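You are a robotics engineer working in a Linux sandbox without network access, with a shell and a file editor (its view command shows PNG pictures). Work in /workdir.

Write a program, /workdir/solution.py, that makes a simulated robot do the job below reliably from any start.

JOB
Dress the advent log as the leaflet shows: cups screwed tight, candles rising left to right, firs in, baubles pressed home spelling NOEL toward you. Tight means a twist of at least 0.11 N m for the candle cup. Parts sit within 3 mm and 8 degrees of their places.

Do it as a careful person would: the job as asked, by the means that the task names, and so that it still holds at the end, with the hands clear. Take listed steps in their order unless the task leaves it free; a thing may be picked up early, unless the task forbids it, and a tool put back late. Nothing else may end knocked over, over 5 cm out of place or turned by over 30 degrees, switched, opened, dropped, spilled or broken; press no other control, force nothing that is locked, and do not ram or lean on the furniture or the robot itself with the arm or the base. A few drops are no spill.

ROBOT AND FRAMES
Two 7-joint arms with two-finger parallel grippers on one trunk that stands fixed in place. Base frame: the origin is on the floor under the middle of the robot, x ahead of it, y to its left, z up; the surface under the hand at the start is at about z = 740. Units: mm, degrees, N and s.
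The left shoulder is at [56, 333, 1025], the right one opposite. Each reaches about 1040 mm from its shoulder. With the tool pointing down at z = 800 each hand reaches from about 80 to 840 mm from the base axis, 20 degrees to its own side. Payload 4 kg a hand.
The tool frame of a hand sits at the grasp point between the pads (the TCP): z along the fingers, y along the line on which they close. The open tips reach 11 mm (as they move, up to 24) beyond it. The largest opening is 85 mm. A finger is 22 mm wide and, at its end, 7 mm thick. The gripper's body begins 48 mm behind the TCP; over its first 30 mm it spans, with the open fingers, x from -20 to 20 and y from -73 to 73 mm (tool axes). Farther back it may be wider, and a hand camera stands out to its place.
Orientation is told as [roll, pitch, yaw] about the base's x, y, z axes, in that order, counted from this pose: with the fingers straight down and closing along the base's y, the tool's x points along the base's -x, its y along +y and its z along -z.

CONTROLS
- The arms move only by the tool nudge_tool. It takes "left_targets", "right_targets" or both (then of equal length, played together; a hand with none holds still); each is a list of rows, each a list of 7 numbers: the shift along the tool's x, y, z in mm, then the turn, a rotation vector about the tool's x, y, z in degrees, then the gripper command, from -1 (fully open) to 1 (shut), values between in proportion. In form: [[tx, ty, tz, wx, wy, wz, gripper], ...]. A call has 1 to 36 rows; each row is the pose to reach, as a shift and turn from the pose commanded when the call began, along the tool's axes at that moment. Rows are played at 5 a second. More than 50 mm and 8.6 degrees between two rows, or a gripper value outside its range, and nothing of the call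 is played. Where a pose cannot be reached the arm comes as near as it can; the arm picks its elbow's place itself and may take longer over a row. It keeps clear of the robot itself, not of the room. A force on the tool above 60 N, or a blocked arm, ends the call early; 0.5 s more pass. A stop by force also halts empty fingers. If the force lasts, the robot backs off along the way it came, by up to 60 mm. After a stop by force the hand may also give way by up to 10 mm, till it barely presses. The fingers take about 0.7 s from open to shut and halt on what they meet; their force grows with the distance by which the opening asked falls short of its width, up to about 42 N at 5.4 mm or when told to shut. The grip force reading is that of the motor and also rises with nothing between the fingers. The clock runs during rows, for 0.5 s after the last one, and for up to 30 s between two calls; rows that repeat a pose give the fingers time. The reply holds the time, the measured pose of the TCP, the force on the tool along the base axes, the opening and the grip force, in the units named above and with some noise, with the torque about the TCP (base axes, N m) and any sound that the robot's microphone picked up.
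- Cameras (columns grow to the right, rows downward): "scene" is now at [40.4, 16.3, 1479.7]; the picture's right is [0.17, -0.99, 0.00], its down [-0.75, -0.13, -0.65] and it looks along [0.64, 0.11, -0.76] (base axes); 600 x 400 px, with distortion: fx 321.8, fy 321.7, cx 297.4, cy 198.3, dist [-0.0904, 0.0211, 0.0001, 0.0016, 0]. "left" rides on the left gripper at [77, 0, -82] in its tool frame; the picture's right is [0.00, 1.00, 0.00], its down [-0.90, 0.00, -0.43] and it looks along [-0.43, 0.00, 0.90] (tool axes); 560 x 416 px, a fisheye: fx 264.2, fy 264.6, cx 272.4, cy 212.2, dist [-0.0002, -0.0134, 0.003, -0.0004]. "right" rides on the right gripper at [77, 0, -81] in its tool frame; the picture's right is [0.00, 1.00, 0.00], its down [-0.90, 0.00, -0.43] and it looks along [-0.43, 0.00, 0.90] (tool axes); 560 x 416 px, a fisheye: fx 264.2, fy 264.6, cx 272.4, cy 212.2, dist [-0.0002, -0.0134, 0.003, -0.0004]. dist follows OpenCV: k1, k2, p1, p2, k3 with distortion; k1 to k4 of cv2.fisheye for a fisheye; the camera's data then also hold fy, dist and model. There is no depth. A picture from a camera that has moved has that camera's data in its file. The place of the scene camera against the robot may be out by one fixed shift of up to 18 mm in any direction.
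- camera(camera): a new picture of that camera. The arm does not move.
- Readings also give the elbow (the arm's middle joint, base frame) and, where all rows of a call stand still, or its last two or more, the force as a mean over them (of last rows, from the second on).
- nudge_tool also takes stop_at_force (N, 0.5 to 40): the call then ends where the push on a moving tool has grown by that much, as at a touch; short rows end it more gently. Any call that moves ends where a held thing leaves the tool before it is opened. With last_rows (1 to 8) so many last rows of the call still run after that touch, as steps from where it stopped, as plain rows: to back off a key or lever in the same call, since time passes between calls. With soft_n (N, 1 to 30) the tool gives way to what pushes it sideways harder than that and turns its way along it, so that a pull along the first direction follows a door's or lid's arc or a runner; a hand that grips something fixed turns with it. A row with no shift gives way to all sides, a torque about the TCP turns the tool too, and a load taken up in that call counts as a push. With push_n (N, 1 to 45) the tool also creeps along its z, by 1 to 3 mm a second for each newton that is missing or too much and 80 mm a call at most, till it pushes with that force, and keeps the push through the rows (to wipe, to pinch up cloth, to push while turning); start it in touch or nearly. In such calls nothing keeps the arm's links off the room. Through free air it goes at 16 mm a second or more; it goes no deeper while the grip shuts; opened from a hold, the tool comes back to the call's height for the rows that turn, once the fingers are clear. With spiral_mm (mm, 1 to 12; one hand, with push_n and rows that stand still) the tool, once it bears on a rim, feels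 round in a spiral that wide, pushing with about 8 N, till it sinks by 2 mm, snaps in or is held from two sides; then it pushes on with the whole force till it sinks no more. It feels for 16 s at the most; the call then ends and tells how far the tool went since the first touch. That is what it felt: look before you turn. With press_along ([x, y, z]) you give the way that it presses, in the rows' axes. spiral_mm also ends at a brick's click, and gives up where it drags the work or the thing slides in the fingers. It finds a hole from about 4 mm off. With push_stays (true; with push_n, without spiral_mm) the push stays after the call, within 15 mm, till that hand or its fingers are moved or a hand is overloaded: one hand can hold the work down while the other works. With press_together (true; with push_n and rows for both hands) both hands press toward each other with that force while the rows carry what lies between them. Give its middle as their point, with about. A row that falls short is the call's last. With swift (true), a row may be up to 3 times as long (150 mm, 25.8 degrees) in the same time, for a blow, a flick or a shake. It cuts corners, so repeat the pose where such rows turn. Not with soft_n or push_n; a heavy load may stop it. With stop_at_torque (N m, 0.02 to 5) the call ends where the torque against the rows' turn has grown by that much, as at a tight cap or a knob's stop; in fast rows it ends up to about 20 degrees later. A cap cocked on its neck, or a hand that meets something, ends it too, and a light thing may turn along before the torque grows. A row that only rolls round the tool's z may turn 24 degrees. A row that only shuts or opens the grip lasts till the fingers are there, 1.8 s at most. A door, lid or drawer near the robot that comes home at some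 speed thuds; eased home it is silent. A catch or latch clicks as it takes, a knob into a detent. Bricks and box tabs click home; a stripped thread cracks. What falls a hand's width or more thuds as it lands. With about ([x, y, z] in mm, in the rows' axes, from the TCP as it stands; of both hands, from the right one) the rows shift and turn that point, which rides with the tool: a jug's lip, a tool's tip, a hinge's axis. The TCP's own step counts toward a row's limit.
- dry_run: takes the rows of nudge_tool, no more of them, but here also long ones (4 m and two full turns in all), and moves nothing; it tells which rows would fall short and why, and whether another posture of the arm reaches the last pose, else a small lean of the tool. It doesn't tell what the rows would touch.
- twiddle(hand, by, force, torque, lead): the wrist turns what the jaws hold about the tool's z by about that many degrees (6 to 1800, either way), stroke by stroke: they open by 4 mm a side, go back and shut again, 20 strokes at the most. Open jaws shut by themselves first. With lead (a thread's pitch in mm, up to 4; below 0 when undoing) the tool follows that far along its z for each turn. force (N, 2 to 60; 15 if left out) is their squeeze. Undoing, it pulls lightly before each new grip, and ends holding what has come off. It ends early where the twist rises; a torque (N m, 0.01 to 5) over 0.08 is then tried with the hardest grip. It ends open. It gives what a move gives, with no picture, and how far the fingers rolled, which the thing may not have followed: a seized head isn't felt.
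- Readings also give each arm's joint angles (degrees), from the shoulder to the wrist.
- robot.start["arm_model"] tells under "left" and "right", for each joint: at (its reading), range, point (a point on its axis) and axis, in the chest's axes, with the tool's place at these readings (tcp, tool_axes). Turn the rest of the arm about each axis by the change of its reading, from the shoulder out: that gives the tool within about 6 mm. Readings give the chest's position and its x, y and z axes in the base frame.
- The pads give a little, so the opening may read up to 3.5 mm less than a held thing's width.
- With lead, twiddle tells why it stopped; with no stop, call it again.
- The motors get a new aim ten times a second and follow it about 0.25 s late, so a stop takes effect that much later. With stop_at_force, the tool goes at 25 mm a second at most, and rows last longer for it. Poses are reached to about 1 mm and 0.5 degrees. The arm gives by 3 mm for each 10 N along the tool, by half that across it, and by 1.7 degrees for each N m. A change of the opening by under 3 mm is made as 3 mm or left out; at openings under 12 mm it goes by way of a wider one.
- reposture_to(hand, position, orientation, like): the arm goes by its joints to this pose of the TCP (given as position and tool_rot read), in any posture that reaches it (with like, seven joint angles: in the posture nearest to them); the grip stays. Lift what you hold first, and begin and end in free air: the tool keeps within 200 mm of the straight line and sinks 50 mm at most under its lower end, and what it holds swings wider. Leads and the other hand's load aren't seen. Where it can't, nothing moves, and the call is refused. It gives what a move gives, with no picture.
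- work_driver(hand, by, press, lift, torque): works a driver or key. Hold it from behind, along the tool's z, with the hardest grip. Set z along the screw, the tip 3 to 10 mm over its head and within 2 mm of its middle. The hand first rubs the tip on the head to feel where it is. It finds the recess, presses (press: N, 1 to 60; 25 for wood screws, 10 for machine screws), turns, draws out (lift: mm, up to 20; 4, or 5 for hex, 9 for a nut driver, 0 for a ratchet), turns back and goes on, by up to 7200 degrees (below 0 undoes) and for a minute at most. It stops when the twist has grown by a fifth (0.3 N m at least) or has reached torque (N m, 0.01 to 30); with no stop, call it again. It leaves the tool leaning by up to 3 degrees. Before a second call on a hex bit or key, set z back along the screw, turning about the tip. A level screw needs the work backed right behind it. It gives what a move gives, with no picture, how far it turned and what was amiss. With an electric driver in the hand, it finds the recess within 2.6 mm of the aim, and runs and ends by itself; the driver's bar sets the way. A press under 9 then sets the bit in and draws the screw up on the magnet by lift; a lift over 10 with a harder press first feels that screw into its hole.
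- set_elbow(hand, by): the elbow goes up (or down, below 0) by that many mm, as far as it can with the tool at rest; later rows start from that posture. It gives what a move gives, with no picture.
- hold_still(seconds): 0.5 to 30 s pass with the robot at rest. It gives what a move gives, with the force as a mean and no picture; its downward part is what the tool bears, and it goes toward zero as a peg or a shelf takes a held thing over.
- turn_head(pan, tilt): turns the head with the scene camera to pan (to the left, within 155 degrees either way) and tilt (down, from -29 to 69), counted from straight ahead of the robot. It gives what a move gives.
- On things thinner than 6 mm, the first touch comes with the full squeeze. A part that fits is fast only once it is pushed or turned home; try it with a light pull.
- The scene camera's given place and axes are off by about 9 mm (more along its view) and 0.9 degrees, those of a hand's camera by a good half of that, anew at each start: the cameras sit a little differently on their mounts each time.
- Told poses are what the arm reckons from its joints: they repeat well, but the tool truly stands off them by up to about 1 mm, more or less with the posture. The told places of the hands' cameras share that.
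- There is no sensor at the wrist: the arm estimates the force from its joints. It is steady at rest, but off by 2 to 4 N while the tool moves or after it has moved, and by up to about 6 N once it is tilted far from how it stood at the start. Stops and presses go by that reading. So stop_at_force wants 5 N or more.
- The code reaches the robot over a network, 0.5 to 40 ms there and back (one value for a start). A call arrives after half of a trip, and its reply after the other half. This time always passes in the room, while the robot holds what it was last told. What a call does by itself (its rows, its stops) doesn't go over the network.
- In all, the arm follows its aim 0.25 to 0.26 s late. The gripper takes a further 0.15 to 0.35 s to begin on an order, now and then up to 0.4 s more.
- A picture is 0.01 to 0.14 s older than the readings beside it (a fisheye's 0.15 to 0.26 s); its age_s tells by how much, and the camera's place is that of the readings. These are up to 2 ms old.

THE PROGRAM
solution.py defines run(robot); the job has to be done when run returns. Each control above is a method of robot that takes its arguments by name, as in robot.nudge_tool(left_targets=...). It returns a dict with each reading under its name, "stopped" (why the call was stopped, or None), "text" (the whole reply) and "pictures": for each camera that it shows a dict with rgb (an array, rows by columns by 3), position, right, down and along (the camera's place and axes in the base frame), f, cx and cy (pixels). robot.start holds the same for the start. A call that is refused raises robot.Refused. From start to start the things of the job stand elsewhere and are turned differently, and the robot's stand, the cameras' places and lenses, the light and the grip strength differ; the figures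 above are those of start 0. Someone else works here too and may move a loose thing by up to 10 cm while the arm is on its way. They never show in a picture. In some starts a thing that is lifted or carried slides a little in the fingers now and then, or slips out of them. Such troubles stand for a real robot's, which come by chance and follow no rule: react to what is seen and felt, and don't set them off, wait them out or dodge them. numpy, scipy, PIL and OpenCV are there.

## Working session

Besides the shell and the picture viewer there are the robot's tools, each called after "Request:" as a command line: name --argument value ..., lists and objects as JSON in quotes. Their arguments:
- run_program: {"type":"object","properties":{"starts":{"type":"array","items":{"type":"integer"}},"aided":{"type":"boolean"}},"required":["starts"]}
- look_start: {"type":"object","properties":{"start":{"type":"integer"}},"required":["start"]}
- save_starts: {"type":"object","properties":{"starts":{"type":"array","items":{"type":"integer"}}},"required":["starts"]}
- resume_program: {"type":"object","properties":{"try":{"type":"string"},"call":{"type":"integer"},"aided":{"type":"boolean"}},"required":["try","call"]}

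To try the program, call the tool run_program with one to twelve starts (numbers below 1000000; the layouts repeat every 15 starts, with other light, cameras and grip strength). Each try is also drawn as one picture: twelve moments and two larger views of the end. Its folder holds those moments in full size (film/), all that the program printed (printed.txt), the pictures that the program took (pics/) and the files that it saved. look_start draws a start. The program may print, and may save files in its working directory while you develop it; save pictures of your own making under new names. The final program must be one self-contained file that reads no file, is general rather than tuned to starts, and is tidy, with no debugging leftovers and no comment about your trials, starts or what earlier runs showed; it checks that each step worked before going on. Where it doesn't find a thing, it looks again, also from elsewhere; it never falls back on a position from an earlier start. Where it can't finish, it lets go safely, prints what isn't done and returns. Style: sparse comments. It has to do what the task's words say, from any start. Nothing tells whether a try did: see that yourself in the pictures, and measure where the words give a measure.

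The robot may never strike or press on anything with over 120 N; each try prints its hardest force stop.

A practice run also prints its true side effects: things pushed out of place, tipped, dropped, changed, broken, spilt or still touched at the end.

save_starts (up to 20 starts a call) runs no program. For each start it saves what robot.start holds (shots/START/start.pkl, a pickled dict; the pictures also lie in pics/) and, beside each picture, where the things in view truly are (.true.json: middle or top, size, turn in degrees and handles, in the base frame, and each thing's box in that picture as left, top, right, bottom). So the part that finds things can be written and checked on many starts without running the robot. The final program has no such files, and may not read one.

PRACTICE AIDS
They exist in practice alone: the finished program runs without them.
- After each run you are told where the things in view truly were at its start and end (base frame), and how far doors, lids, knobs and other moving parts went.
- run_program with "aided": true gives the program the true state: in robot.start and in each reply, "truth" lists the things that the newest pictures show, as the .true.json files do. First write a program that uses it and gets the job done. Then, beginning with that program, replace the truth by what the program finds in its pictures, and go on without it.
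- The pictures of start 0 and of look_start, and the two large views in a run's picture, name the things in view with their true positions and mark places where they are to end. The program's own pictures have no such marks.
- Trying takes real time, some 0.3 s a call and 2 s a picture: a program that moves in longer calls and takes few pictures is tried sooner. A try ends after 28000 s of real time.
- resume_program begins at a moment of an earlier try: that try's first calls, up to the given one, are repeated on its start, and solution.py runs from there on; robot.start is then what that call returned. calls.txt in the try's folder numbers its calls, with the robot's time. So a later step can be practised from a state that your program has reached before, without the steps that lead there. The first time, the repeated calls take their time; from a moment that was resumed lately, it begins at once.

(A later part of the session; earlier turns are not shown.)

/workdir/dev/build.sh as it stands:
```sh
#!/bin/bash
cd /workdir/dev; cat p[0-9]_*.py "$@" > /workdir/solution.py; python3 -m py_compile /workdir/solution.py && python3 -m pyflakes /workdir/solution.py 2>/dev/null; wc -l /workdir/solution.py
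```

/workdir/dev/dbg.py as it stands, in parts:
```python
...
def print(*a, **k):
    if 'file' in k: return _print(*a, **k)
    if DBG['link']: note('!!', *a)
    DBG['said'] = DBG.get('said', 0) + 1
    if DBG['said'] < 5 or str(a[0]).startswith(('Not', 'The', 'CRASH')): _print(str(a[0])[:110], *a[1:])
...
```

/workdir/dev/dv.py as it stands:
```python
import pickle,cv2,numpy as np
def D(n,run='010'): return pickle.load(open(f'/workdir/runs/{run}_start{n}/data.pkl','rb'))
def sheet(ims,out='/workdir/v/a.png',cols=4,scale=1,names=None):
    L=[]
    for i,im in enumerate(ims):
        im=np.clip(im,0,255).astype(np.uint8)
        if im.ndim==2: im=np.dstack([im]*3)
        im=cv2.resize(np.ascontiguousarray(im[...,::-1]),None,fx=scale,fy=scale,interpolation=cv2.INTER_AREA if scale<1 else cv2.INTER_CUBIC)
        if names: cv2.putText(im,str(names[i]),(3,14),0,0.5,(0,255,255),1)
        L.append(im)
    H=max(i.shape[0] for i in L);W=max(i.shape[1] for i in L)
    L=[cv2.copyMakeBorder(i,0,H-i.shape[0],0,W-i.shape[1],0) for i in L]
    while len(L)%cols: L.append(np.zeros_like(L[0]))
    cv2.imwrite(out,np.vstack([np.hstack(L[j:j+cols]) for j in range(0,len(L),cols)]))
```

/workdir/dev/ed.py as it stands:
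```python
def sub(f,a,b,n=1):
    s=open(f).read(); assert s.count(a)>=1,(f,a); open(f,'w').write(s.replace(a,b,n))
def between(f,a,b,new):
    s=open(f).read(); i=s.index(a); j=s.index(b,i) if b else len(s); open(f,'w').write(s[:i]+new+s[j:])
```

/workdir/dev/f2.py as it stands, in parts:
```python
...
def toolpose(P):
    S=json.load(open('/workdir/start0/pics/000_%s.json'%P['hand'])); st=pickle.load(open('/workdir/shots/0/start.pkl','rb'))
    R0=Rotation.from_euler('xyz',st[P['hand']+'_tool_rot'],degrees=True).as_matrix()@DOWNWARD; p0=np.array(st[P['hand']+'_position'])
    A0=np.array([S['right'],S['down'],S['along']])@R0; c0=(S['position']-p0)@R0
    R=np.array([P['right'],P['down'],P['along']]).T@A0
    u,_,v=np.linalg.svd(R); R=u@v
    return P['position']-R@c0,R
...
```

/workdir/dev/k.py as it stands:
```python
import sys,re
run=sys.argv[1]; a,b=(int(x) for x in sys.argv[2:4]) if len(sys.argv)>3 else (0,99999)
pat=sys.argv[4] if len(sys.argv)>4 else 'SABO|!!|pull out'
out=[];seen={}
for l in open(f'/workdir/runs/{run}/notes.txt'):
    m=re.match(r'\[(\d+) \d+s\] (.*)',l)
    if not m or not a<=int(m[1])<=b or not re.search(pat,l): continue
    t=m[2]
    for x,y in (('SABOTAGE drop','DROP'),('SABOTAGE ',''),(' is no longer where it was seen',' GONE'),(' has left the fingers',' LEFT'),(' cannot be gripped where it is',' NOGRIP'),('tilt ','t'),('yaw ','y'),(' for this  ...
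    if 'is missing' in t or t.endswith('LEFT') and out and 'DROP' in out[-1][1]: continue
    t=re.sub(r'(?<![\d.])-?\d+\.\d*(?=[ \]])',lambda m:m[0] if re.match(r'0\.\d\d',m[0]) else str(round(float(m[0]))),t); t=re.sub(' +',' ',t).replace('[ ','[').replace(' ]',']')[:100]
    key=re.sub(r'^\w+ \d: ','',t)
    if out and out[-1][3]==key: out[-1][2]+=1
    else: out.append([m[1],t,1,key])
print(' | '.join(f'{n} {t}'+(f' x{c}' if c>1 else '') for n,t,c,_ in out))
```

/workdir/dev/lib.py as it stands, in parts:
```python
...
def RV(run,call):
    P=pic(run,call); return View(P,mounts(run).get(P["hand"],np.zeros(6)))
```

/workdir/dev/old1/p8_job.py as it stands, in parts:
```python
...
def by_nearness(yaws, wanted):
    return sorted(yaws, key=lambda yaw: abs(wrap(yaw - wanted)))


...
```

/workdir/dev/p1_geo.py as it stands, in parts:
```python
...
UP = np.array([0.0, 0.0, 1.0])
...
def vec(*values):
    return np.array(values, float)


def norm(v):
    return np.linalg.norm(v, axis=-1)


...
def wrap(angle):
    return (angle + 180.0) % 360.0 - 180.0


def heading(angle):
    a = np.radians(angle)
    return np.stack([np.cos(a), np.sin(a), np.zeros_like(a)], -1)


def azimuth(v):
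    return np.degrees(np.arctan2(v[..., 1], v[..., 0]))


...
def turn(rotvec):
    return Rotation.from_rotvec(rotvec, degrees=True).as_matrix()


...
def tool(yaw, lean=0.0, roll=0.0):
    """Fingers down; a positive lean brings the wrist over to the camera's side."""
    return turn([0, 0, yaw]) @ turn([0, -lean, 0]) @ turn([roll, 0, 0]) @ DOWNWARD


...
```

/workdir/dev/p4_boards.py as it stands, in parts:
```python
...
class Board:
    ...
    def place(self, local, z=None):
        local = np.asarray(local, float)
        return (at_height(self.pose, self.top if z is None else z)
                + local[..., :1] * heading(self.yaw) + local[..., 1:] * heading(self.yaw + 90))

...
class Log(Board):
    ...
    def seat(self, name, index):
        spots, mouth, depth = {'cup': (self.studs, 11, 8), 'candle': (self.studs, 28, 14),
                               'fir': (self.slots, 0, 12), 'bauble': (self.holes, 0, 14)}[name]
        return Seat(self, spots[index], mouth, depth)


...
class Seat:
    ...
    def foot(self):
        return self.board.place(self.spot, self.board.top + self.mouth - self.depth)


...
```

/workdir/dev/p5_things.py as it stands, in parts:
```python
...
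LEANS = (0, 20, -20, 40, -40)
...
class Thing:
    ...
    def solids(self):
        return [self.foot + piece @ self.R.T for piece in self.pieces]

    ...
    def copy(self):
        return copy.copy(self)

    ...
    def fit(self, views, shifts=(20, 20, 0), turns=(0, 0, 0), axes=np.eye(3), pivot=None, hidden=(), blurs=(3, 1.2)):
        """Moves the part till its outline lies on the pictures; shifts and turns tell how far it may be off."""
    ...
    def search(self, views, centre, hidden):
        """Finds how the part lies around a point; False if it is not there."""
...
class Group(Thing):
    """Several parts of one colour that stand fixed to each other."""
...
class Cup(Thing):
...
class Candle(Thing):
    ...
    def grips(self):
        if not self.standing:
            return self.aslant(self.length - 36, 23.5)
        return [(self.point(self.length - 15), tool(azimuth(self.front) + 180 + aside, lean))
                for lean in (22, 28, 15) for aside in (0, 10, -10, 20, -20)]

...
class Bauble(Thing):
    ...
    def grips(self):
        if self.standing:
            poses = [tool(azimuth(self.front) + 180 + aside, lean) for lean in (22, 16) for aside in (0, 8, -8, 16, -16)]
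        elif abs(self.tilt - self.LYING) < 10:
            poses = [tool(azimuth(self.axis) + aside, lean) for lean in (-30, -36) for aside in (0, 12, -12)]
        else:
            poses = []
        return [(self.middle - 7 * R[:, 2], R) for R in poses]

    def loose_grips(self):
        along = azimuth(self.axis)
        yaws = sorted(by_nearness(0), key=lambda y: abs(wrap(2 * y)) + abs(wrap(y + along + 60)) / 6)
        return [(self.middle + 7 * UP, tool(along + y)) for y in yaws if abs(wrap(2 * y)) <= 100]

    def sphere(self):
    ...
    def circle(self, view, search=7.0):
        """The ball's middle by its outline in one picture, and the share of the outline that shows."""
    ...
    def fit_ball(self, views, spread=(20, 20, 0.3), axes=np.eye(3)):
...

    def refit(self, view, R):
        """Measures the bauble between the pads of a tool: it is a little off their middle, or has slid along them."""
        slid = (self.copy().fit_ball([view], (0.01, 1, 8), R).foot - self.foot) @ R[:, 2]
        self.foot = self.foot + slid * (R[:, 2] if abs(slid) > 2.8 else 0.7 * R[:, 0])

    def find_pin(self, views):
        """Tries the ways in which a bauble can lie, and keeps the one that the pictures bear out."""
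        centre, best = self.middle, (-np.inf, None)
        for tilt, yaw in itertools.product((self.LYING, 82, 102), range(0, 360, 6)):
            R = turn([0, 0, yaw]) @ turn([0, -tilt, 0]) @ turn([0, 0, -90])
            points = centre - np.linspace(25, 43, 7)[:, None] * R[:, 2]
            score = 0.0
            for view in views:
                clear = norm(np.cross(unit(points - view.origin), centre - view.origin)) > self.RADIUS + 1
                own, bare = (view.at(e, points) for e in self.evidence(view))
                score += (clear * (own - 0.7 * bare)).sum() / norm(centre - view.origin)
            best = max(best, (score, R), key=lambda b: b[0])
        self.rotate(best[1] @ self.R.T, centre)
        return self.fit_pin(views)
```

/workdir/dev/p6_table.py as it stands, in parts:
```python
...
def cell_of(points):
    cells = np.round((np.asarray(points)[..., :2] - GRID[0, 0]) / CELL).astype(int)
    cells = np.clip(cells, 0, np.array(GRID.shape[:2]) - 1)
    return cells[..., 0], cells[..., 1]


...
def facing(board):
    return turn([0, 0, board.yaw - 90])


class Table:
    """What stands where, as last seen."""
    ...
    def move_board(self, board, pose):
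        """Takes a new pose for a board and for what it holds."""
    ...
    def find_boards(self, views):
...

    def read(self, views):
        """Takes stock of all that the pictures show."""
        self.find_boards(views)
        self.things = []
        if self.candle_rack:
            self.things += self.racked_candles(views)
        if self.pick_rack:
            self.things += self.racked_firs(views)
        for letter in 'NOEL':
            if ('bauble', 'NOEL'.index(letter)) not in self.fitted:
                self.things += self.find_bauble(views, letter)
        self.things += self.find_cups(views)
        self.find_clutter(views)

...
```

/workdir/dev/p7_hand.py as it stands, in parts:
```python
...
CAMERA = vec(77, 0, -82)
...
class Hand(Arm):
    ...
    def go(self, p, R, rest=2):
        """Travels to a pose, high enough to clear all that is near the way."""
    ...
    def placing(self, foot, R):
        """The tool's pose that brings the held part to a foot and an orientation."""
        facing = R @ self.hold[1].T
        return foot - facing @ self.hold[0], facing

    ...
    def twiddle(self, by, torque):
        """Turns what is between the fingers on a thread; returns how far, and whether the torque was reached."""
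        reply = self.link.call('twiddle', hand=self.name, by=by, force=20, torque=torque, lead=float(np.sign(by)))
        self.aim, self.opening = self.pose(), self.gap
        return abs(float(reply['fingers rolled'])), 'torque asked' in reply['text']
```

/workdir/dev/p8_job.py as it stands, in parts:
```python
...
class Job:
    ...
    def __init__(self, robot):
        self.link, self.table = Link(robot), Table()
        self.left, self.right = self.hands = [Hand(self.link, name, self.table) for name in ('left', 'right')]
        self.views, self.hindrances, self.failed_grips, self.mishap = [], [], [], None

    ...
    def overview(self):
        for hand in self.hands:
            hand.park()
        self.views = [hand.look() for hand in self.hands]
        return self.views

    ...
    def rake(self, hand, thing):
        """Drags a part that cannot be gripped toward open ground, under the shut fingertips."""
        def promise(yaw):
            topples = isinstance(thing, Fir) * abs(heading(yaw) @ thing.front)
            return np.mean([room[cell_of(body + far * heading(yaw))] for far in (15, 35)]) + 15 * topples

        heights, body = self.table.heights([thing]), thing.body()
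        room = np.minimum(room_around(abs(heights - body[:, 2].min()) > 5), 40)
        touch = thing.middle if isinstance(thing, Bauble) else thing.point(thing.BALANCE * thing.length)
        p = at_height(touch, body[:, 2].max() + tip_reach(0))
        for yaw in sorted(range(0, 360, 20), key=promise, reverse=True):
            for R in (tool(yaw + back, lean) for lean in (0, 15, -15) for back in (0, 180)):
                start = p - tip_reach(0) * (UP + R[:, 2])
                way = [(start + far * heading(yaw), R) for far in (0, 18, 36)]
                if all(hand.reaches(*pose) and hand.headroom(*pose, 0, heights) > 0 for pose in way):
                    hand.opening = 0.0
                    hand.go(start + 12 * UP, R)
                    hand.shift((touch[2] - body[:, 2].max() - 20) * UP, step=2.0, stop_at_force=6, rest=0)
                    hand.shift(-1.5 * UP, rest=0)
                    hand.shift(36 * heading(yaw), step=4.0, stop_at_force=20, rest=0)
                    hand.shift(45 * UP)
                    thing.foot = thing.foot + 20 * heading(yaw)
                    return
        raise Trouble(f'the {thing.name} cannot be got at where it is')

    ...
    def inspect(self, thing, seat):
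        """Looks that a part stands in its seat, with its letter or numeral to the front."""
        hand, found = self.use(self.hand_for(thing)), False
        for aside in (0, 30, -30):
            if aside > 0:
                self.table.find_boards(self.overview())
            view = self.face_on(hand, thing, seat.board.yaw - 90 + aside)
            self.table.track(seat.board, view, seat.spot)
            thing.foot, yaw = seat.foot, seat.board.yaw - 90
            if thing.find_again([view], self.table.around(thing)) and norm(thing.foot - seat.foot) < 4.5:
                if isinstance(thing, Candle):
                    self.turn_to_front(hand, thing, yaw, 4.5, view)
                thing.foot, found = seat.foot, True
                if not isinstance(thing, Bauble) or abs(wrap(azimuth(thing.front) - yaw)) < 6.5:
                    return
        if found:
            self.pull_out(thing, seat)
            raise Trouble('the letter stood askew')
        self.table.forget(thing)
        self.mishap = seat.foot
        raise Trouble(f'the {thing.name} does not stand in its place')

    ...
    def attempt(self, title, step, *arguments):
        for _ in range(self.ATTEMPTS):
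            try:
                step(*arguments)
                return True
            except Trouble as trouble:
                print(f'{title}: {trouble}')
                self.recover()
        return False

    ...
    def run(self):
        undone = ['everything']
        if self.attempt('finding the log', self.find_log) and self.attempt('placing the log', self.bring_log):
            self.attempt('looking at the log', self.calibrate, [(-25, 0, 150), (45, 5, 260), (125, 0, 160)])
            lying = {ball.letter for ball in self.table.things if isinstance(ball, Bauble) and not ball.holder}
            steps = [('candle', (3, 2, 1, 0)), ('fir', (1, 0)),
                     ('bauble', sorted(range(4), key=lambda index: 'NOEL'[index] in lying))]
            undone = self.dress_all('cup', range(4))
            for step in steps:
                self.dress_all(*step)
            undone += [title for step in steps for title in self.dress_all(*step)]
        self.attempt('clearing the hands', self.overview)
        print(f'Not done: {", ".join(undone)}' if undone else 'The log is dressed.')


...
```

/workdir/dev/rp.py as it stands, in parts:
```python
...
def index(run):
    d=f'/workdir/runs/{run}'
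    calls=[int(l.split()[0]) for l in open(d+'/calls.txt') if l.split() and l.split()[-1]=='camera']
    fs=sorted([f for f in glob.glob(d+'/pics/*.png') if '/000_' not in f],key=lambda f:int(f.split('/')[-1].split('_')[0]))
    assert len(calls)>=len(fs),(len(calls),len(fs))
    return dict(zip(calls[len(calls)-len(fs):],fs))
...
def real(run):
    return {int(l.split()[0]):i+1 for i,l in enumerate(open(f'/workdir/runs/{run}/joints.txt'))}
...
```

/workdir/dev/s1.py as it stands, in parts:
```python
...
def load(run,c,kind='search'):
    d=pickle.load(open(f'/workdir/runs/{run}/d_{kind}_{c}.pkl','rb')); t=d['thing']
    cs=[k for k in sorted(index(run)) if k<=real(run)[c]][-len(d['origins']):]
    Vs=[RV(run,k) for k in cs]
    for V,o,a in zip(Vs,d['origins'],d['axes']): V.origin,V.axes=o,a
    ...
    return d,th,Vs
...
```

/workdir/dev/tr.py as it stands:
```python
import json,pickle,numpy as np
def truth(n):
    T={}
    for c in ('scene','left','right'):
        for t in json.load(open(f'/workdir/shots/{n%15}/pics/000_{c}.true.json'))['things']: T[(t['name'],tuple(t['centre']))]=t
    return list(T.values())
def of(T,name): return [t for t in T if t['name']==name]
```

```bash
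cd /workdir/dev && P='search|take|!!|laid|rake|not found|drop|put|hand over'; python3 k.py 022_start52 170 300 "$P|survey"; echo; python3 k.py 022_start52 1030 1100 "$P|survey"; echo; python3 k.py 022_start57 425 600 "$P"; echo; python3 k.py 022_start58 440 600 "$P"; echo;  python3 k.py 022_start58 1248 1325 "$P"; echo; python3 k.py 022_start58 1440 3000 '!!' | cut -c1-600; echo; python3 k.py 022_start51 700 812 'take|hold1|poke .0, [05]|!!|read'
```

```text
171 take cup [344 -263 768] -30 err [0 1 0] t0/0 y-90/-169 m 0.99 | 178 DROP cup [429 -78 884] | 189 survey [501 50 -90] err [-1 1 0] can92* can62* can77* can107* fir* fir* N O E* L cup cup cup | 198 search cup True [586 -156 754] err [0 0 0] t179/0 y88/-141 m 0.98 c 0.83 | 202 take cup [586 -156 768] -30 err [0 0 0] t0/0 y-92/-141 m 0.98 | 223 survey [502 49 -90] err [1 0 0] can92* can62* can77* can107* fir* fir* N O E* L cup cup | 227 take cup [425 -264 768] -30 err [0 0 0] t0/0 y-90/-101 m 0.99 | 245 survey [501 49 -90] err [0 -1 0] can92* can62* can77* can107* fir* fir* N O E* L cup | 249 take cup [594 -219 768] -30 err [0 1 0] t0/0 y-90/-1 m 0.99 | 269 survey [501 50 -90] err [-1 0 0] can92* can62* can77* can107* fir* fir* N O E* L | 290 cup 4: no cup SEEN | 293 survey [501 50 -90] err [-1 0 0] can92* can62* can77* can107* fir* fir* N O E* L

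1031 DROP bauble [505 73 944] | 1044 survey [502 49 -90] err [0 -1 0] can107* | 1067 bauble 4: no bauble SEEN | 1070 survey [502 49 -90] err [0 -1 0] can107* | 1093 bauble 4: no bauble SEEN | 1096 survey [502 49 -90] err [0 -1 0] can107*

426 DROP fir [638 95 917] | 447 search fir True [626 168 764] err [0 0 -1] t89/89 y-79/-155 m 0.98 c 0.70 | 447 rake fir [626 168 764] | 463 search fir True [611 160 754] err [0 0 1] t75/75 y-174/-175 m 0.98 c 0.95 | 466 take fir [612 153 770] 95 err [0 0 1] t75/75 y-174/-175 m 0.98 | 472 put down fir | 472 fir 2: there is no way to put fir down | 473 put down fir | 490 search fir True [611 160 753] err [0 0 0] t75/75 y-174/-174 m 0.98 c 0.94 | 494 take fir [612 153 769] 96 err [0 0 1] t75/75 y-174/-174 m 0.98 | 498 put down fir | 498 fir 2: there is no way to put fir down | 499 put down fir | 516 search fir True [611 160 754] err [0 0 0] t75/75 y-173/-175 m 0.99 c 0.94 | 520 take fir [612 153 770] 96 err [0 0 1] t75/75 y-173/-175 m 0.98 | 524 put down fir | 524 fir 2: there is no way to put fir down | 525 put down fir | 542 search fir True [611 160 753] err [0 1 0] t75/76 y-172/-174 m 0.98 c 0.94 | 546 take fir [612 152 770] 96 err [0 1 1] t75/76 y-172/-174 m 0.98 | 550 put down fir | 550 fir 2: there is no way to put fir down | 551 put down fir | 568 search fir True [611 159 753] err [0 0 0] t75/76 y-172/-174 m 0.98 c 0.94 | 572 take fir [614 130 764] 97 err [0 0 1] t75/76 y-172/-174 m 0.98 | 576 put down fir | 580 laid [404 408 744] err [0 0 2] t90/90 y-59/180 | 591 search fir True [404 408 743] err [0 0 1] t90/90 y-104/180 m 0.99 c 0.95 | 594 take fir [404 361 764] 90 err [0 0 0] t90/90 y-104/180 m 0.98 | 598 hand over

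444 DROP fir [582 -5 980] | 463 take fir [750 330 820] -94 err [1 2 0] t0/0 y-94/-94 m 0.99 | 542 search fir False [665 510 748] err [104 547 -28] t90/48 y-93/-46 m 0.52 c 0.59 | 560 search fir True [564 -35 778] err [2 2 2] t44/48 y-61/-46 m 0.97 c 0.90 | 560 rake fir [564 -35 779] | 575 search fir True [563 -35 778] err [3 2 3] t44/50 y-65/-49 m 0.97 c 0.89 | 575 rake fir [563 -35 779] | 591 search fir True [561 -36 776] err [2 1 0] t48/48 y-63/-47 m 0.97 c 0.87 | 591 rake fir [561 -36 777]

1248 DROP bauble [480 -30 960] | 1266 rake bauble [488 -58 808] | 1276 not found bauble [472 -68 808] err [-16 -7 9] t108/62 y56/-82 m 0.35 c 0.55 r 0.61 | 1276 bauble 4: bauble GONE | 1287 rake bauble [486 -58 808] | 1298 not found bauble [472 -69 808] err [-14 -8 5] t89/62 y44/-83 m 0.32 c 0.51 r 0.71 | 1298 bauble 4: bauble GONE | 1310 rake bauble [488 -57 808] | 1321 not found bauble [476 -68 808] err [-12 -6 7] t96/62 y53/-83 m 0.35 c 0.61 r 0.62 | 1321 bauble 4: bauble GONE

1459 bauble 4: bauble NOGRIP | 1483 bauble 4: bauble GONE | 1503 candle 4: candle does not stand in its place | 1704 candle 4: candle does not go in x2 | 1945 candle 1: candle does not stand in its place | 2027 candle 1: no candle SEEN x9 | 2664 fir 1: fir does not stand in its place | 2806 fir 1: fir does not go in | 2962 bauble 4: bauble GONE x2

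701 read N 0.76 0/0 y-90/-90 | 713 take bauble O [549 367 769] 38 err [1 0 0] t62/62 y-143/38 m 0.71 | 722 hold1 err [0 8 4] t0/6 y-91/116 -> tool [0 0 10] | 725 poke (0, 0) 9 [684 215 -90] err [0 0 0] | 730 poke (0, 5) 9  | 736 poke (0, 0) 14 [684 215 -90] err [0 0 0] | 805 bauble 2: bauble does not go in
```

View /workdir/runs/022_start58/film.png

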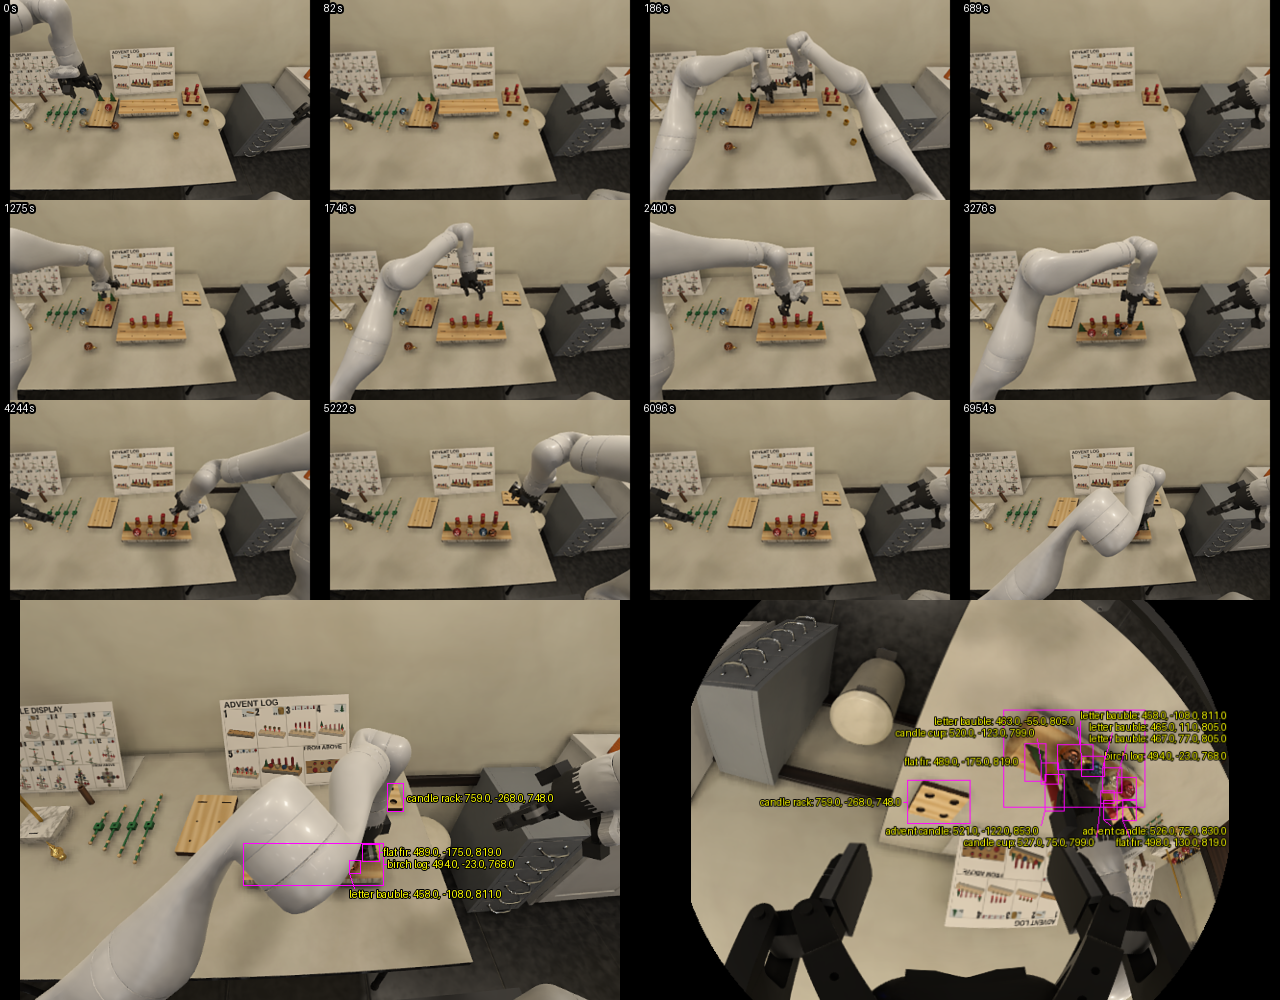

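```bash
cd /workdir/dev && python3 k.py 022_start58 1430 1560 'survey|not found|inspected|take|!!|rake|search|poke .0, [05]'; echo; python3 k.py 022_start58 1880 1990 'survey|not found|inspected|take|!!|rake|search|poke .0, [05]';echo; python3 k.py 022_start58 2630 2720 'survey|not found|inspected|take|!!|rake|search|poke .0, [05]'; sed -n 1,41p p4_boards.py; sed -n 64,112p p4_boards.py
```

```text
1431 rake bauble [492 -91 808] | 1439 rake bauble [479 -91 808] | 1448 rake bauble [471 -102 808] | 1459 bauble 4: bauble NOGRIP | 1467 survey [492 -24 -93] err [-1 -1 -1] L | 1472 rake bauble [462 -103 808] | 1483 not found bauble [456 -127 808] err [8 -30 10] t114/62 y21/14 m 0.18 c 0.12 r 0.65 | 1483 bauble 4: bauble GONE | 1503 candle 4: candle does not stand in its place | 1508 survey [492 -24 -93] err [-1 -1 -1] L | 1518 search candle False [757 49 577] err [231 -26 -253] t31/0 y-67/-93 m 0.00 c 0.00 | 1529 search candle False [678 -294 580] err [158 -172 -274] t161/0 y2/-84 m 0.00 c 0.00 | 1540 search candle False [688 61 682] err [162 -14 -148] t158/0 y-76/-93 m 0.00 c 0.00 | 1550 search candle False [603 -425 770] err [83 -303 -82] t72/0 y98/-84 m 0.00 c 0.00

1881 search candle True [467 -291 751] err [0 0 0] t90/90 y-150/-61 m 0.96 c 0.91 | 1886 take candle [465 -292 766] 29 err [0 0 0] t90/90 y-151/-61 m 0.96 | 1905 search candle True [432 -325 751] err [0 0 0] t92/90 y98/180 m 0.95 c 0.89 | 1908 take candle [431 -361 764] -91 err [0 1 0] t90/90 y-91/180 m 0.95 | 1923 poke (0, 0) 1 [496 -20 -93] err [3 3 -1] | 1929 inspected candle err [1 2 0] t0/0 y-94/-95 m 0.99 | 1931 inspected candle err [2 2 0] t0/0 y-90/151 m 1.00 | 1933 inspected candle err [4 2 0] t0/0 y-91/-92 m 1.00 | 1945 candle 1: candle does not stand in its place | 1951 survey [496 -20 -93] err [3 3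 -1] L | 1964 search candle False [550 207 661] err [24 132 -169] t24/0 y-40/-93 m 0.00 c 0.00 | 1975 search candle False [632 22 540] err [106 -53 -290] t168/0 y-131/-93 m 0.00 c 0.00 | 1987 search candle False [614 287 649] err [88 212 -181] t38/0 y17/-93 m 0.17 c 0.04

2645 candle 1: no candle SEEN | 2650 inspected fir err [-1 3 0] t0/0 y87/88 m 0.99 | 2664 fir 1: fir does not stand in its place | 2668 survey [496 -20 -93] err [3 3 -1] L | 2678 search fir True [499 130 819] err [1 0 0] t1/0 y-92/-91 m 1 c 0.53 | 2681 take fir [498 130 845] -92 err [1 0 0] t1/0 y-92/-91 m 1.00 | 2694 poke (0, 0) 11 [496 -20 -93] err [3 3 -1] | 2701 poke (0, 5) 11  | 2709 poke (0, 0) 11 [496 -20 -93] err [3 3 -1]


# ---------------------------------------------------------------- log and racks

AREA = ((240.0, 900.0), (-600.0, 640.0))
CELL = 4.0
GRID = np.stack(np.meshgrid(*(np.arange(low, high, CELL) for low, high in AREA), indexing='ij'), -1)
ROW = (-99.0, -33.0, 33.0, 99.0)


def level(z):
    return np.dstack([GRID, np.full(GRID.shape[:2], z)])


class Board:
    """A flat piece of wood. Its own x runs to the right and its y to the back, seen from its front."""
    name, size, top, marks, laden = '', (0, 0), 0.0, (), ()

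    def __init__(self, x, y, yaw):
        self.pose = vec(x, y, yaw)

    @property
    def yaw(self):
        return self.pose[2]

    def place(self, local, z=None):
        local = np.asarray(local, float)
        return (at_height(self.pose, self.top if z is None else z)
                + local[..., :1] * heading(self.yaw) + local[..., 1:] * heading(self.yaw + 90))

    def clearance(self, points):
        offset = np.asarray(points)[..., :2] - self.pose[:2]
        local = np.stack([offset @ heading(self.yaw)[:2], offset @ heading(self.yaw + 90)[:2]], -1)
        beyond = abs(local) - np.array(self.size) / 2
        return norm(np.maximum(beyond, 0)) + np.minimum(beyond.max(-1), 0)

    def solids(self):
        corners = np.array([(-1, -1), (1, -1), (1, 1), (-1, 1)]) * self.size / 2
        cuts = [corners * (0.25, 1) + (share * self.size[0], 0) for share in (-0.375, -0.125, 0.125, 0.375)]
        return [np.vstack([self.place(cut), self.place(cut, TABLE)]) for cut in cuts]

            score = cv2.filter2D(wood, -1, kernel.astype(np.float32), borderType=cv2.BORDER_CONSTANT) * allowed
            i = np.unravel_index(score.argmax(), score.shape)
            if score[i] > best[0]:
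                best = (score[i], cls(*GRID[i], yaw))
        score, board = best
        if score < 0.5:
            return None
        return board.orient(views)

    def orient(self, views):
        both = [self, type(self)(*self.pose[:2], wrap(self.yaw + 180))]
        return max(both, key=lambda board: board.snap(views, 20.0))

    def pairs(self, view, within):
        """The marks that a picture shows, as (place on the board, pixel)."""
        pixels = view.marks()
        if not len(pixels) or not len(self.marks):
            return []
        gaps = norm(self.place(self.marks)[:, None] - view.on_level(pixels, self.top))
        return [(mark, pixels[row.argmin()]) for mark, row in zip(self.marks, gaps) if row.min() < within]

    def snap(self, views, within=14.0, spot=None):
        """Corrects the pose by the marks, most by those near a spot; returns the darkness of those that agree."""
        start, seen = self.pose.copy(), []
        for limit in (within, within / 2, within / 3):
            seen = [(view, *pair) for view in views for pair in self.pairs(view, limit)]
            weights = [1 if spot is None else 120 / (40 + norm(vec(*mark) - spot)) for _, mark, _ in seen]

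            def misses(pose):
                self.pose = pose
                off = [w * (view.project(self.place(mark)) - pixel) for w, (view, mark, pixel) in zip(weights, seen)]
                return np.concatenate(off + [(pose - start) / (12, 12, 1.5)])

            self.pose = least_squares(misses, self.pose, loss='soft_l1').x
        return sum(view.sample(view.light, pixel) ** 2 for view, _, pixel in seen)


class Log(Board):
    name, size, top = 'log', (360, 114), 785.0
    studs = [(x, 30.0) for x in ROW]
    holes = [(x, -30.0) for x in ROW]
    slots = [(-152.0, 0.0), (152.0, 0.0)]
    marks = holes + slots

    def pinch(self, stud, yaw, lean):
        """The pose of a hand whose fingertips hold a stud."""
        R = tool(self.yaw + yaw, lean)
        return self.place(stud, self.top + 2 + 11 * np.sin(np.radians(abs(lean)))) - 24 * R[:, 2], R
```

```bash
cd /workdir/dev && cat f2.py lib.py; cat > y1.py <<'EOF'
from f2 import *
import glob,re
rows=[]
for f in sorted(glob.glob('/workdir/runs/02[012]*/notes.txt')+glob.glob('/workdir/runs/017*/notes.txt')):
    run=f.split('/')[3]; last=''; first=False
    for l in open(f):
        if '] take ' in l: last=l.split('] take ')[1].split('[')[0].split(); first=True
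        m=re.search(r'\[(\d+) .*hold1 err \[(.*?)\] tilt (\d+)/(\d+)',l)
        if m and last[0]=='bauble' and first:
            first=False
            c=real(run)[int(m[1])]; k=max(k for k in index(run) if k<=c); V=RV(run,k); P=V.picture
            z=0.902*V.told[2]-0.431*V.told[1]; x=-0.431*V.told[2]-0.902*V.told[1]; R=np.column_stack([x,V.told[0],z])
            p=P['position']-R@CAMERA; b=Bauble(p+7*z,last[1]); m0=b.middle
            true=-vec(*m[2].split())@R
            if abs(true[1])>6: continue
            cen,sh=b.circle(V); e2=(cen-m0)@R
            rows.append([true[0],true[2],e2[0],e2[2],sh,int(m[4]),'NOEL'.index(last[1]),int(run[:3]),int(run[-2:]),int(m[1])])
np.save('y1.npy',rows)
EOF
python3 y1.py; python3 - <<'EOF'
import numpy as np
np.set_printoptions(precision=1,suppress=True,linewidth=200)
r=np.load('/workdir/dev/y1.npy'); print(len(r))
ok=r[:,5]<4
T=np.array([[.76,.65],[-.65,.76]])
e=(r[:,2:4]-r[:,:2])@T.T
for i in range(4): s=ok&(r[:,6]==i); print('NOEL'[i],s.sum(),e[s].mean(0),e[s].std(0),r[s,4].mean().round(2))
big=np.hypot(r[:,0],r[:,1])>3
print(r[big])
print(np.sort(e[ok,1]).round(1))
EOF
```

```text
from lib import *
from c7 import overlay
np.set_printoptions(precision=1,suppress=True,linewidth=200)
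def toolpose(P):
    S=json.load(open('/workdir/start0/pics/000_%s.json'%P['hand'])); st=pickle.load(open('/workdir/shots/0/start.pkl','rb'))
    R0=Rotation.from_euler('xyz',st[P['hand']+'_tool_rot'],degrees=True).as_matrix()@DOWNWARD; p0=np.array(st[P['hand']+'_position'])
    A0=np.array([S['right'],S['down'],S['along']])@R0; c0=(S['position']-p0)@R0
    R=np.array([P['right'],P['down'],P['along']]).T@A0
    u,_,v=np.linalg.svd(R); R=u@v
    return P['position']-R@c0,R
if __name__=='__main__':
  ims=[]
  for run,rows in (('011_start16',[(239,107),(262,92),(286,77),(309,62),(442,'N'),(466,'O'),(474,'O'),(548,'E'),(556,'E'),(621,'L'),(628,'L'),(720,'L'),(726,'L')]),('011_start20',[(445,107),(470,92),(493,77),(517,62),(630,'N'),(655,'O'),(671,'O'),(713,'E'),(775,'E'),(782,'E'),(820,'L'),(835,'L')])):
    L={int(re.match(r'\[(\d+)',l)[1]):l.strip() for l in open(f'/workdir/runs/{run}/printed.txt') if ' hold ' in l}
    for c,k in rows:
        V=RV(run,c); p,R=toolpose(V.picture); yaw=float(re.search(r'yaw (\S+)/',L[c])[1]); F=turn([0,0,yaw-90])
        th=Bauble(p+7*R[:,2],k,F) if isinstance(k,str) else Candle(p-(k-15)*UP,F,k)
        m0=th.point(th.length/2); th.refit([V],p,R,[]); r=th.read_front([V])
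        print(run[-2:],c,k,'moved',m0-th.point(th.length/2),'tilt %.1f'%th.tilt,'m %.2f c %.2f'%(th.match,th.cover),'round %.2f'%getattr(th,'roundness',0),'read %.2f %.0f'%(r,wrap(azimuth(th.front)+90)),'|',L[c].split('hold')[1])
        ims.append(overlay(V,th,pad=10))
  sheet(ims,cols=9,scale=0.62)
import glob,os
for _f in sorted(glob.glob('/workdir/dev/p[0-9]_*.py')): exec(compile(open(_f).read(),_f,'exec'))
from dv import *
from tr import *
from rp import *
def RV(run,call):
    P=pic(run,call); return View(P,mounts(run).get(P["hand"],np.zeros(6)))
255
N 44 [-0.6  0.6] [0.7 1.1] 1.0
O 73 [-0.9 -1.2] [0.5 1.1] 0.99
E 57 [-1.   0.8] [0.6 1. ] 1.0
L 79 [-1.   0.2] [0.6 1.2] 1.0
[[   0.8   -3.3    1.9   -4.5    1.     0.     1.    17.    54.  1242. ]
 [   0.3   -3.7   -1.7   -4.6    1.     2.     2.    17.    58.   609. ]
 [   1.3   -4.8    0.5   -5.7    1.     1.     3.    17.    58.   688. ]
 [   0.4   -4.2   -0.7   -4.2    1.     1.     3.    17.    59.   573. ]
 [   1.1   -6.8   -0.6   -6.7    1.     1.     2.    20.    50.  2939. ]
 [   0.3   -3.3   -1.2   -4.     1.     0.     3.    20.    50.  3621. ]
 [   0.9   -2.9    0.4   -5.4    1.     1.     3.    20.    50.  6038. ]
 [  -0.    -6.2   -0.6   -6.7    1.     1.     3.    20.    50.  6283. ]
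 [  -0.7   -4.2   -1.1   -4.1    1.     2.     3.    20.    53.  1908. ]
 [  -0.8   -3.2   -1.    -4.4    1.     1.     1.    20.    54.  1182. ]
 [  -0.5   -6.7   -0.8   -6.6    1.     1.     2.    20.    54.  1327. ]
 [   0.4   -6.7    0.1   -6.1    1.     1.     3.    20.    54.  1375. ]
 [   0.8   -5.7   -0.4   -6.7    1.     1.     2.    21.    49.   851. ]
 [   3.6   -1.8    1.8   -2.1    1.     1.     1.    21.    49.   993. ]
 [   0.3   -4.7   -1.4   -4.6    1.     1.     3.    21.    53.  1095. ]
 [   3.3   -1.2    1.7   -1.9    1.     2.     1.    22.    48.   886. ]
 [   8.4   -0.7    8.1    0.1    1.     6.     1.    22.    51.   722. ]
 [   3.6   -2.5    4.2   -3.     1.     3.     1.    22.    51.   870. ]
 [   0.5   -4.    -2.3   -1.9    1.     1.     0.    22.    58.  1090. ]
 [   0.    -3.3   -2.2   -2.     1.     1.     2.    22.    58.  1182. ]
 [  -0.3   -5.9   -2.7   -5.8    1.     1.     0.    22.    59.   837. ]]
[-2.9 -2.9 -2.9 -2.6 -2.5 -2.5 -2.5 -2.5 -2.5 -2.4 -2.4 -2.4 -2.4 -2.4 -2.4 -2.3 -2.3 -2.3 -2.2 -2.1 -2.1 -2.1 -2.1 -2.  -1.9 -1.9 -1.9 -1.9 -1.9 -1.8 -1.8 -1.7 -1.7 -1.7 -1.7 -1.7 -1.7 -1.7 -1.6
 -1.6 -1.6 -1.5 -1.5 -1.5 -1.5 -1.4 -1.4 -1.3 -1.3 -1.3 -1.2 -1.2 -1.1 -1.1 -1.1 -1.1 -1.1 -1.1 -1.  -1.  -1.  -0.9 -0.8 -0.8 -0.8 -0.8 -0.8 -0.8 -0.7 -0.7 -0.7 -0.6 -0.6 -0.6 -0.6 -0.5 -0.5 -0.5
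 -0.5 -0.4 -0.4 -0.4 -0.3 -0.3 -0.3 -0.3 -0.3 -0.2 -0.2 -0.2 -0.2 -0.2 -0.2 -0.2 -0.2 -0.1 -0.1 -0.1 -0.1 -0.1 -0.1 -0.1 -0.1 -0.1 -0.1 -0.1 -0.1 -0.1 -0.1 -0.  -0.  -0.  -0.  -0.  -0.   0.   0.
  0.   0.   0.   0.1  0.1  0.1  0.1  0.1  0.1  0.1  0.1  0.1  0.1  0.2  0.2  0.2  0.2  0.2  0.2  0.2  0.2  0.2  0.2  0.2  0.2  0.3  0.3  0.3  0.3  0.3  0.3  0.3  0.3  0.4  0.4  0.4  0.4  0.4  0.4
  0.4  0.4  0.5  0.5  0.5  0.5  0.5  0.5  0.5  0.5  0.5  0.5  0.5  0.5  0.5  0.6  0.6  0.6  0.6  0.6  0.6  0.6  0.6  0.6  0.6  0.7  0.7  0.7  0.7  0.7  0.7  0.7  0.7  0.7  0.7  0.7  0.7  0.7  0.8
  0.8  0.8  0.8  0.8  0.8  0.8  0.9  0.9  0.9  0.9  0.9  0.9  0.9  1.   1.   1.1  1.1  1.1  1.2  1.2  1.2  1.2  1.3  1.3  1.3  1.3  1.3  1.5  1.6  1.7  1.7  1.7  1.7  1.9  1.9  1.9  2.   2.1  2.1
  2.2  2.3  2.3  2.3  2.4  2.4  2.5  2.5  2.5  2.7  2.8  2.8  2.8  2.9  2.9  2.9  2.9  3.4  3.6]
```

```bash
cd /workdir/dev && cat > /tmp/e.py <<'EOF'
from ed import *
between('p5_things.py','    def refit(self','    def find_pin','''    def refit(self, view, R):
        """Measures the bauble between the pads of a tool: it is a little off their middle, or has slid in them."""
        centre, share = self.circle(view)
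        seen = (centre - self.middle) @ R
        slid = (self.copy().fit_ball([view], (0.01, 1, 8), R).foot - self.foot) @ R[:, 2]
        if share > 0.6 and abs(seen[0]) > 3:
            self.foot = self.foot + R @ (seen * (1, 0, 1))
        else:
            self.foot = self.foot + slid * (R[:, 2] if abs(slid) > 2.8 else 0.7 * R[:, 0])

''')
sub('p5_things.py',"""        return [(self.middle + 7 * UP, tool(along + y)) for y in yaws if abs(wrap(2 * y)) <= 100]
""","""        facings = [tool(along + y, lean) for lean in LEANS[:3] for y in yaws if abs(wrap(2 * y)) <= 100]
        return [(self.middle - 7 * R[:, 2], R) for R in facings]
""")
sub('p6_table.py','''    def read(self, views):
''','''    def follow_candles(self, views):
        """Once its holes are filled, the log is followed by the candles on it."""
        candles = [thing for thing in self.fitted.values() if isinstance(thing, Candle)]
        if len(candles) > 2:
            group = Group(self.log.place((0, 0)), candles).fit(views, (8, 8, 0), (0, 0, 3), hidden=self.solids(candles))
            if group.match > 0.8:
                self.move_board(self.log, vec(*group.foot[:2], self.log.yaw + azimuth(group.front)))

    def read(self, views):
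''')
sub('p8_job.py','''                self.table.find_boards(self.overview())
            view''','''                self.table.find_boards(self.overview())
                self.table.follow_candles(self.views)
            view''')
sub('p8_job.py','''            topples = isinstance(thing, Fir) * abs(heading(yaw) @ thing.front)
            return np.mean([room[cell_of(body + far * heading(yaw))] for far in (15, 35)]) + 15 * topples
''','''            topples = isinstance(thing, Fir) * abs(heading(yaw) @ thing.front)
            futile = sum(norm(thing.middle - old) < 8 and abs(wrap(yaw - way)) < 50 for old, way in self.rakings)
            return np.mean([room[cell_of(body + far * heading(yaw))] for far in (15, 35)]) + 15 * topples - 30 * futile
''')
sub('p8_job.py','''                    hand.opening = 0.0
                    hand.go(start + 12 * UP, R)
''','''                    self.rakings.append((thing.middle, yaw))
                    hand.opening = 0.0
                    hand.go(start + 12 * UP, R)
''')
sub('p8_job.py',"self.views, self.hindrances, self.failed_grips, self.mishap = [], [], [], None","self.views, self.hindrances, self.failed_grips, self.rakings = [], [], [], []\n        self.mishap = None")
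sub('p8_job.py','''        poses = []
        for R in (turn([0, 0, yaw]) @ R for R in (rest, tool(0) @ hand.hold[1]) for yaw in by_nearness(first)):
            poses.append(hand.placing(spot + R @ foot + (2 - (body @ R[2]).min()) * UP, R))
''','''        turns = [turn([0, 0, yaw]) @ R for R in (rest, tool(0) @ hand.hold[1]) for yaw in by_nearness(first)]
        poses = [hand.placing(spot + R @ foot + (gap - (body @ R[2]).min()) * UP, R) for gap in (2, 8) for R in turns]
''')
sub('p8_job.py','''            lying = {ball.letter for ball in self.table.things if isinstance(ball, Bauble) and not ball.holder}
            steps = [('candle', (3, 2, 1, 0)), ('fir', (1, 0)),
                     ('bauble', sorted(range(4), key=lambda index: 'NOEL'[index] in lying))]
''','''            steps = [('candle', (3, 2, 1, 0)), ('fir', (1, 0)), ('bauble', (3, 2, 1, 0))]
''')
EOF
PYTHONPATH=.:$PYTHONPATH python3 /tmp/e.py; ./build.sh; cat > y2.py <<'EOF'
from f2 import *
# follow_candles offline: the last two overview pictures of finished runs
for run,pose in (('022_start48',(496,45,-90)),('022_start51',(478,-60,-92)),('022_start56',(494,29,-90)),('022_start57',(496,-34,-91)),('022_start59',(488,54,-88)),('021_start50',(487,-72,-92))):
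    Vs=[RV(run,k) for k in sorted(index(run))[-2:]]
    for d in ((0,0,0),(4,3,-1),(-6,-5,2)):
        T=Table(); T.log=Log(*(vec(*pose)+d))
        for i in range(4):
            for name,th in (('cup',Cup(T.log.place(Log.studs[i]))),('candle',Candle(T.log.seat('candle',i).foot,facing(T.log),Candle.LENGTHS[i],14)),('bauble',Bauble(T.log.seat('bauble',i).foot+44.5*UP,'NOEL'[i],facing(T.log)))):
                th.holder='log'; T.fitted[name,i]=th
        T.follow_candles(Vs); print(T.log.pose-pose,end=' ')
    print()
EOF
python3 y2.py
```

```text
2272 /workdir/solution.py
[ 0.7  0.7 -0.1] [ 0.6  0.8 -0.2] [ 0.7  0.5 -0.1] 
[-0.4  1.3  0.3] [-0.4  1.3  0.3] [-0.4  1.3  0.3] 
[-0.3  0.1 -0.4] [-0.4  0.2 -0.5] [-0.8 -0.8 -0.2] 
[0.6 2.  0.2] [0.6 1.9 0.2] [0.9 1.7 0.2] 
[ 1.7 -0.9  0.3] [ 1.6 -0.8  0.2] [ 1.5 -1.   0.4] 
[ 0.  -0.   0.2] [ 0.  -0.1  0.2] [-0.1 -0.2  0.2] 
```

```bash
cd /workdir && awk 'length>120 {print FILENAME": "FNR": "length}' dev/p*.py; python3 -m pyflakes solution.py 2>&1 | head; python3 - <<'EOF'
import ast,re,collections
src=open('/workdir/solution.py').read(); t=ast.parse(src)
names=collections.Counter(re.findall(r'[A-Za-z_]\w*',src))
for n in ast.walk(t):
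    if isinstance(n,(ast.FunctionDef,ast.ClassDef)) and names[n.name]<2: print('unused',n.name)
    if isinstance(n,ast.Assign):
        for g in n.targets:
            for x in ast.walk(g):
                if isinstance(x,ast.Name) and names[x.id]<2: print('unused var',x.id)
                if isinstance(x,ast.Attribute) and names[x.attr]<2: print('unused attr',x.attr)
    if isinstance(n,ast.FunctionDef):
        used={x.id for x in ast.walk(n) if isinstance(x,ast.Name) and isinstance(x.ctx,ast.Load)}
        for a in n.args.args:
            if a.arg not in used and a.arg not in('self','cls'): print('unused arg',n.name,a.arg,end='; ')
        for x in ast.walk(n):
            if isinstance(x,ast.Name) and isinstance(x.ctx,ast.Store) and x.id not in used and x.id!='_': print('unused local',n.name,x.id)
print(); print([l for l in src.split('\n') if '#' in l and not l.startswith('# ---') and not l.strip().startswith('# ----')])
EOF
```

```text
dev/p5_things.py: 415: 121
python3.13: No module named pyflakes
unused arg orient views; unused arg sink depth; unused arg span p; unused arg span R; unused arg span p; unused arg hub heights; unused arg fit_cup index; 
['# Bounds on log red/green, log green/blue and log brightness.', '# Strokes of the letters and numerals, as (mm to the right, mm up from their middle).', '    SPARE = 17.0  # how much wider than the part the fingers open', '    GIVE = 6.0  # how far a grip may be tipped to bring it within reach', '    RESTS = (0, 90)  # the tilts at which it rests on the table', '    POSTURES = [(tilt, 0) for tilt in (0, 35, 65, 90, 115)]  # tilts and rolls in which it may have come to lie', '    COVER = 0.5  # the least share of its outline that shows its colour', '    EDGES = {-1.0: 30.0, 20.0: 48.0, 43.0: 34.5}  # height of a finger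 on the edge: the width there', '# Where to try for a hole: x is the way in which a part can have slid between the pads.']
```

```bash
cd /workdir/dev && sed -n 413,416p p5_things.py && cat > /tmp/e.py <<'EOF'
from ed import *
sub('p5_things.py',"""            poses = [tool(azimuth(self.front) + 180 + aside, lean) for lean in (22, 16) for aside in (0, 8, -8, 16, -16)]
""","""            poses = [tool(azimuth(-self.front) + aside, lean) for lean in (22, 16) for aside in (0, 8, -8, 16, -16)]
""")
sub('p5_things.py',"tool(azimuth(self.front) + 180 + aside, lean))","tool(azimuth(-self.front) + aside, lean))")
sub('p8_job.py',"            except Trouble as trouble:","            except (Trouble, ValueError, cv2.error) as trouble:")
sub('p7_hand.py',"reply['fingers rolled']","reply.get('fingers rolled', 0)")
EOF
PYTHONPATH=.:$PYTHONPATH python3 /tmp/e.py; ./build.sh; awk 'length>120' ../solution.py; mkdir -p old6; cp p*.py old6/
```

```text
    def grips(self):
        if self.standing:
            poses = [tool(azimuth(self.front) + 180 + aside, lean) for lean in (22, 16) for aside in (0, 8, -8, 16, -16)]
        elif abs(self.tilt - self.LYING) < 10:
2272 /workdir/solution.py
```

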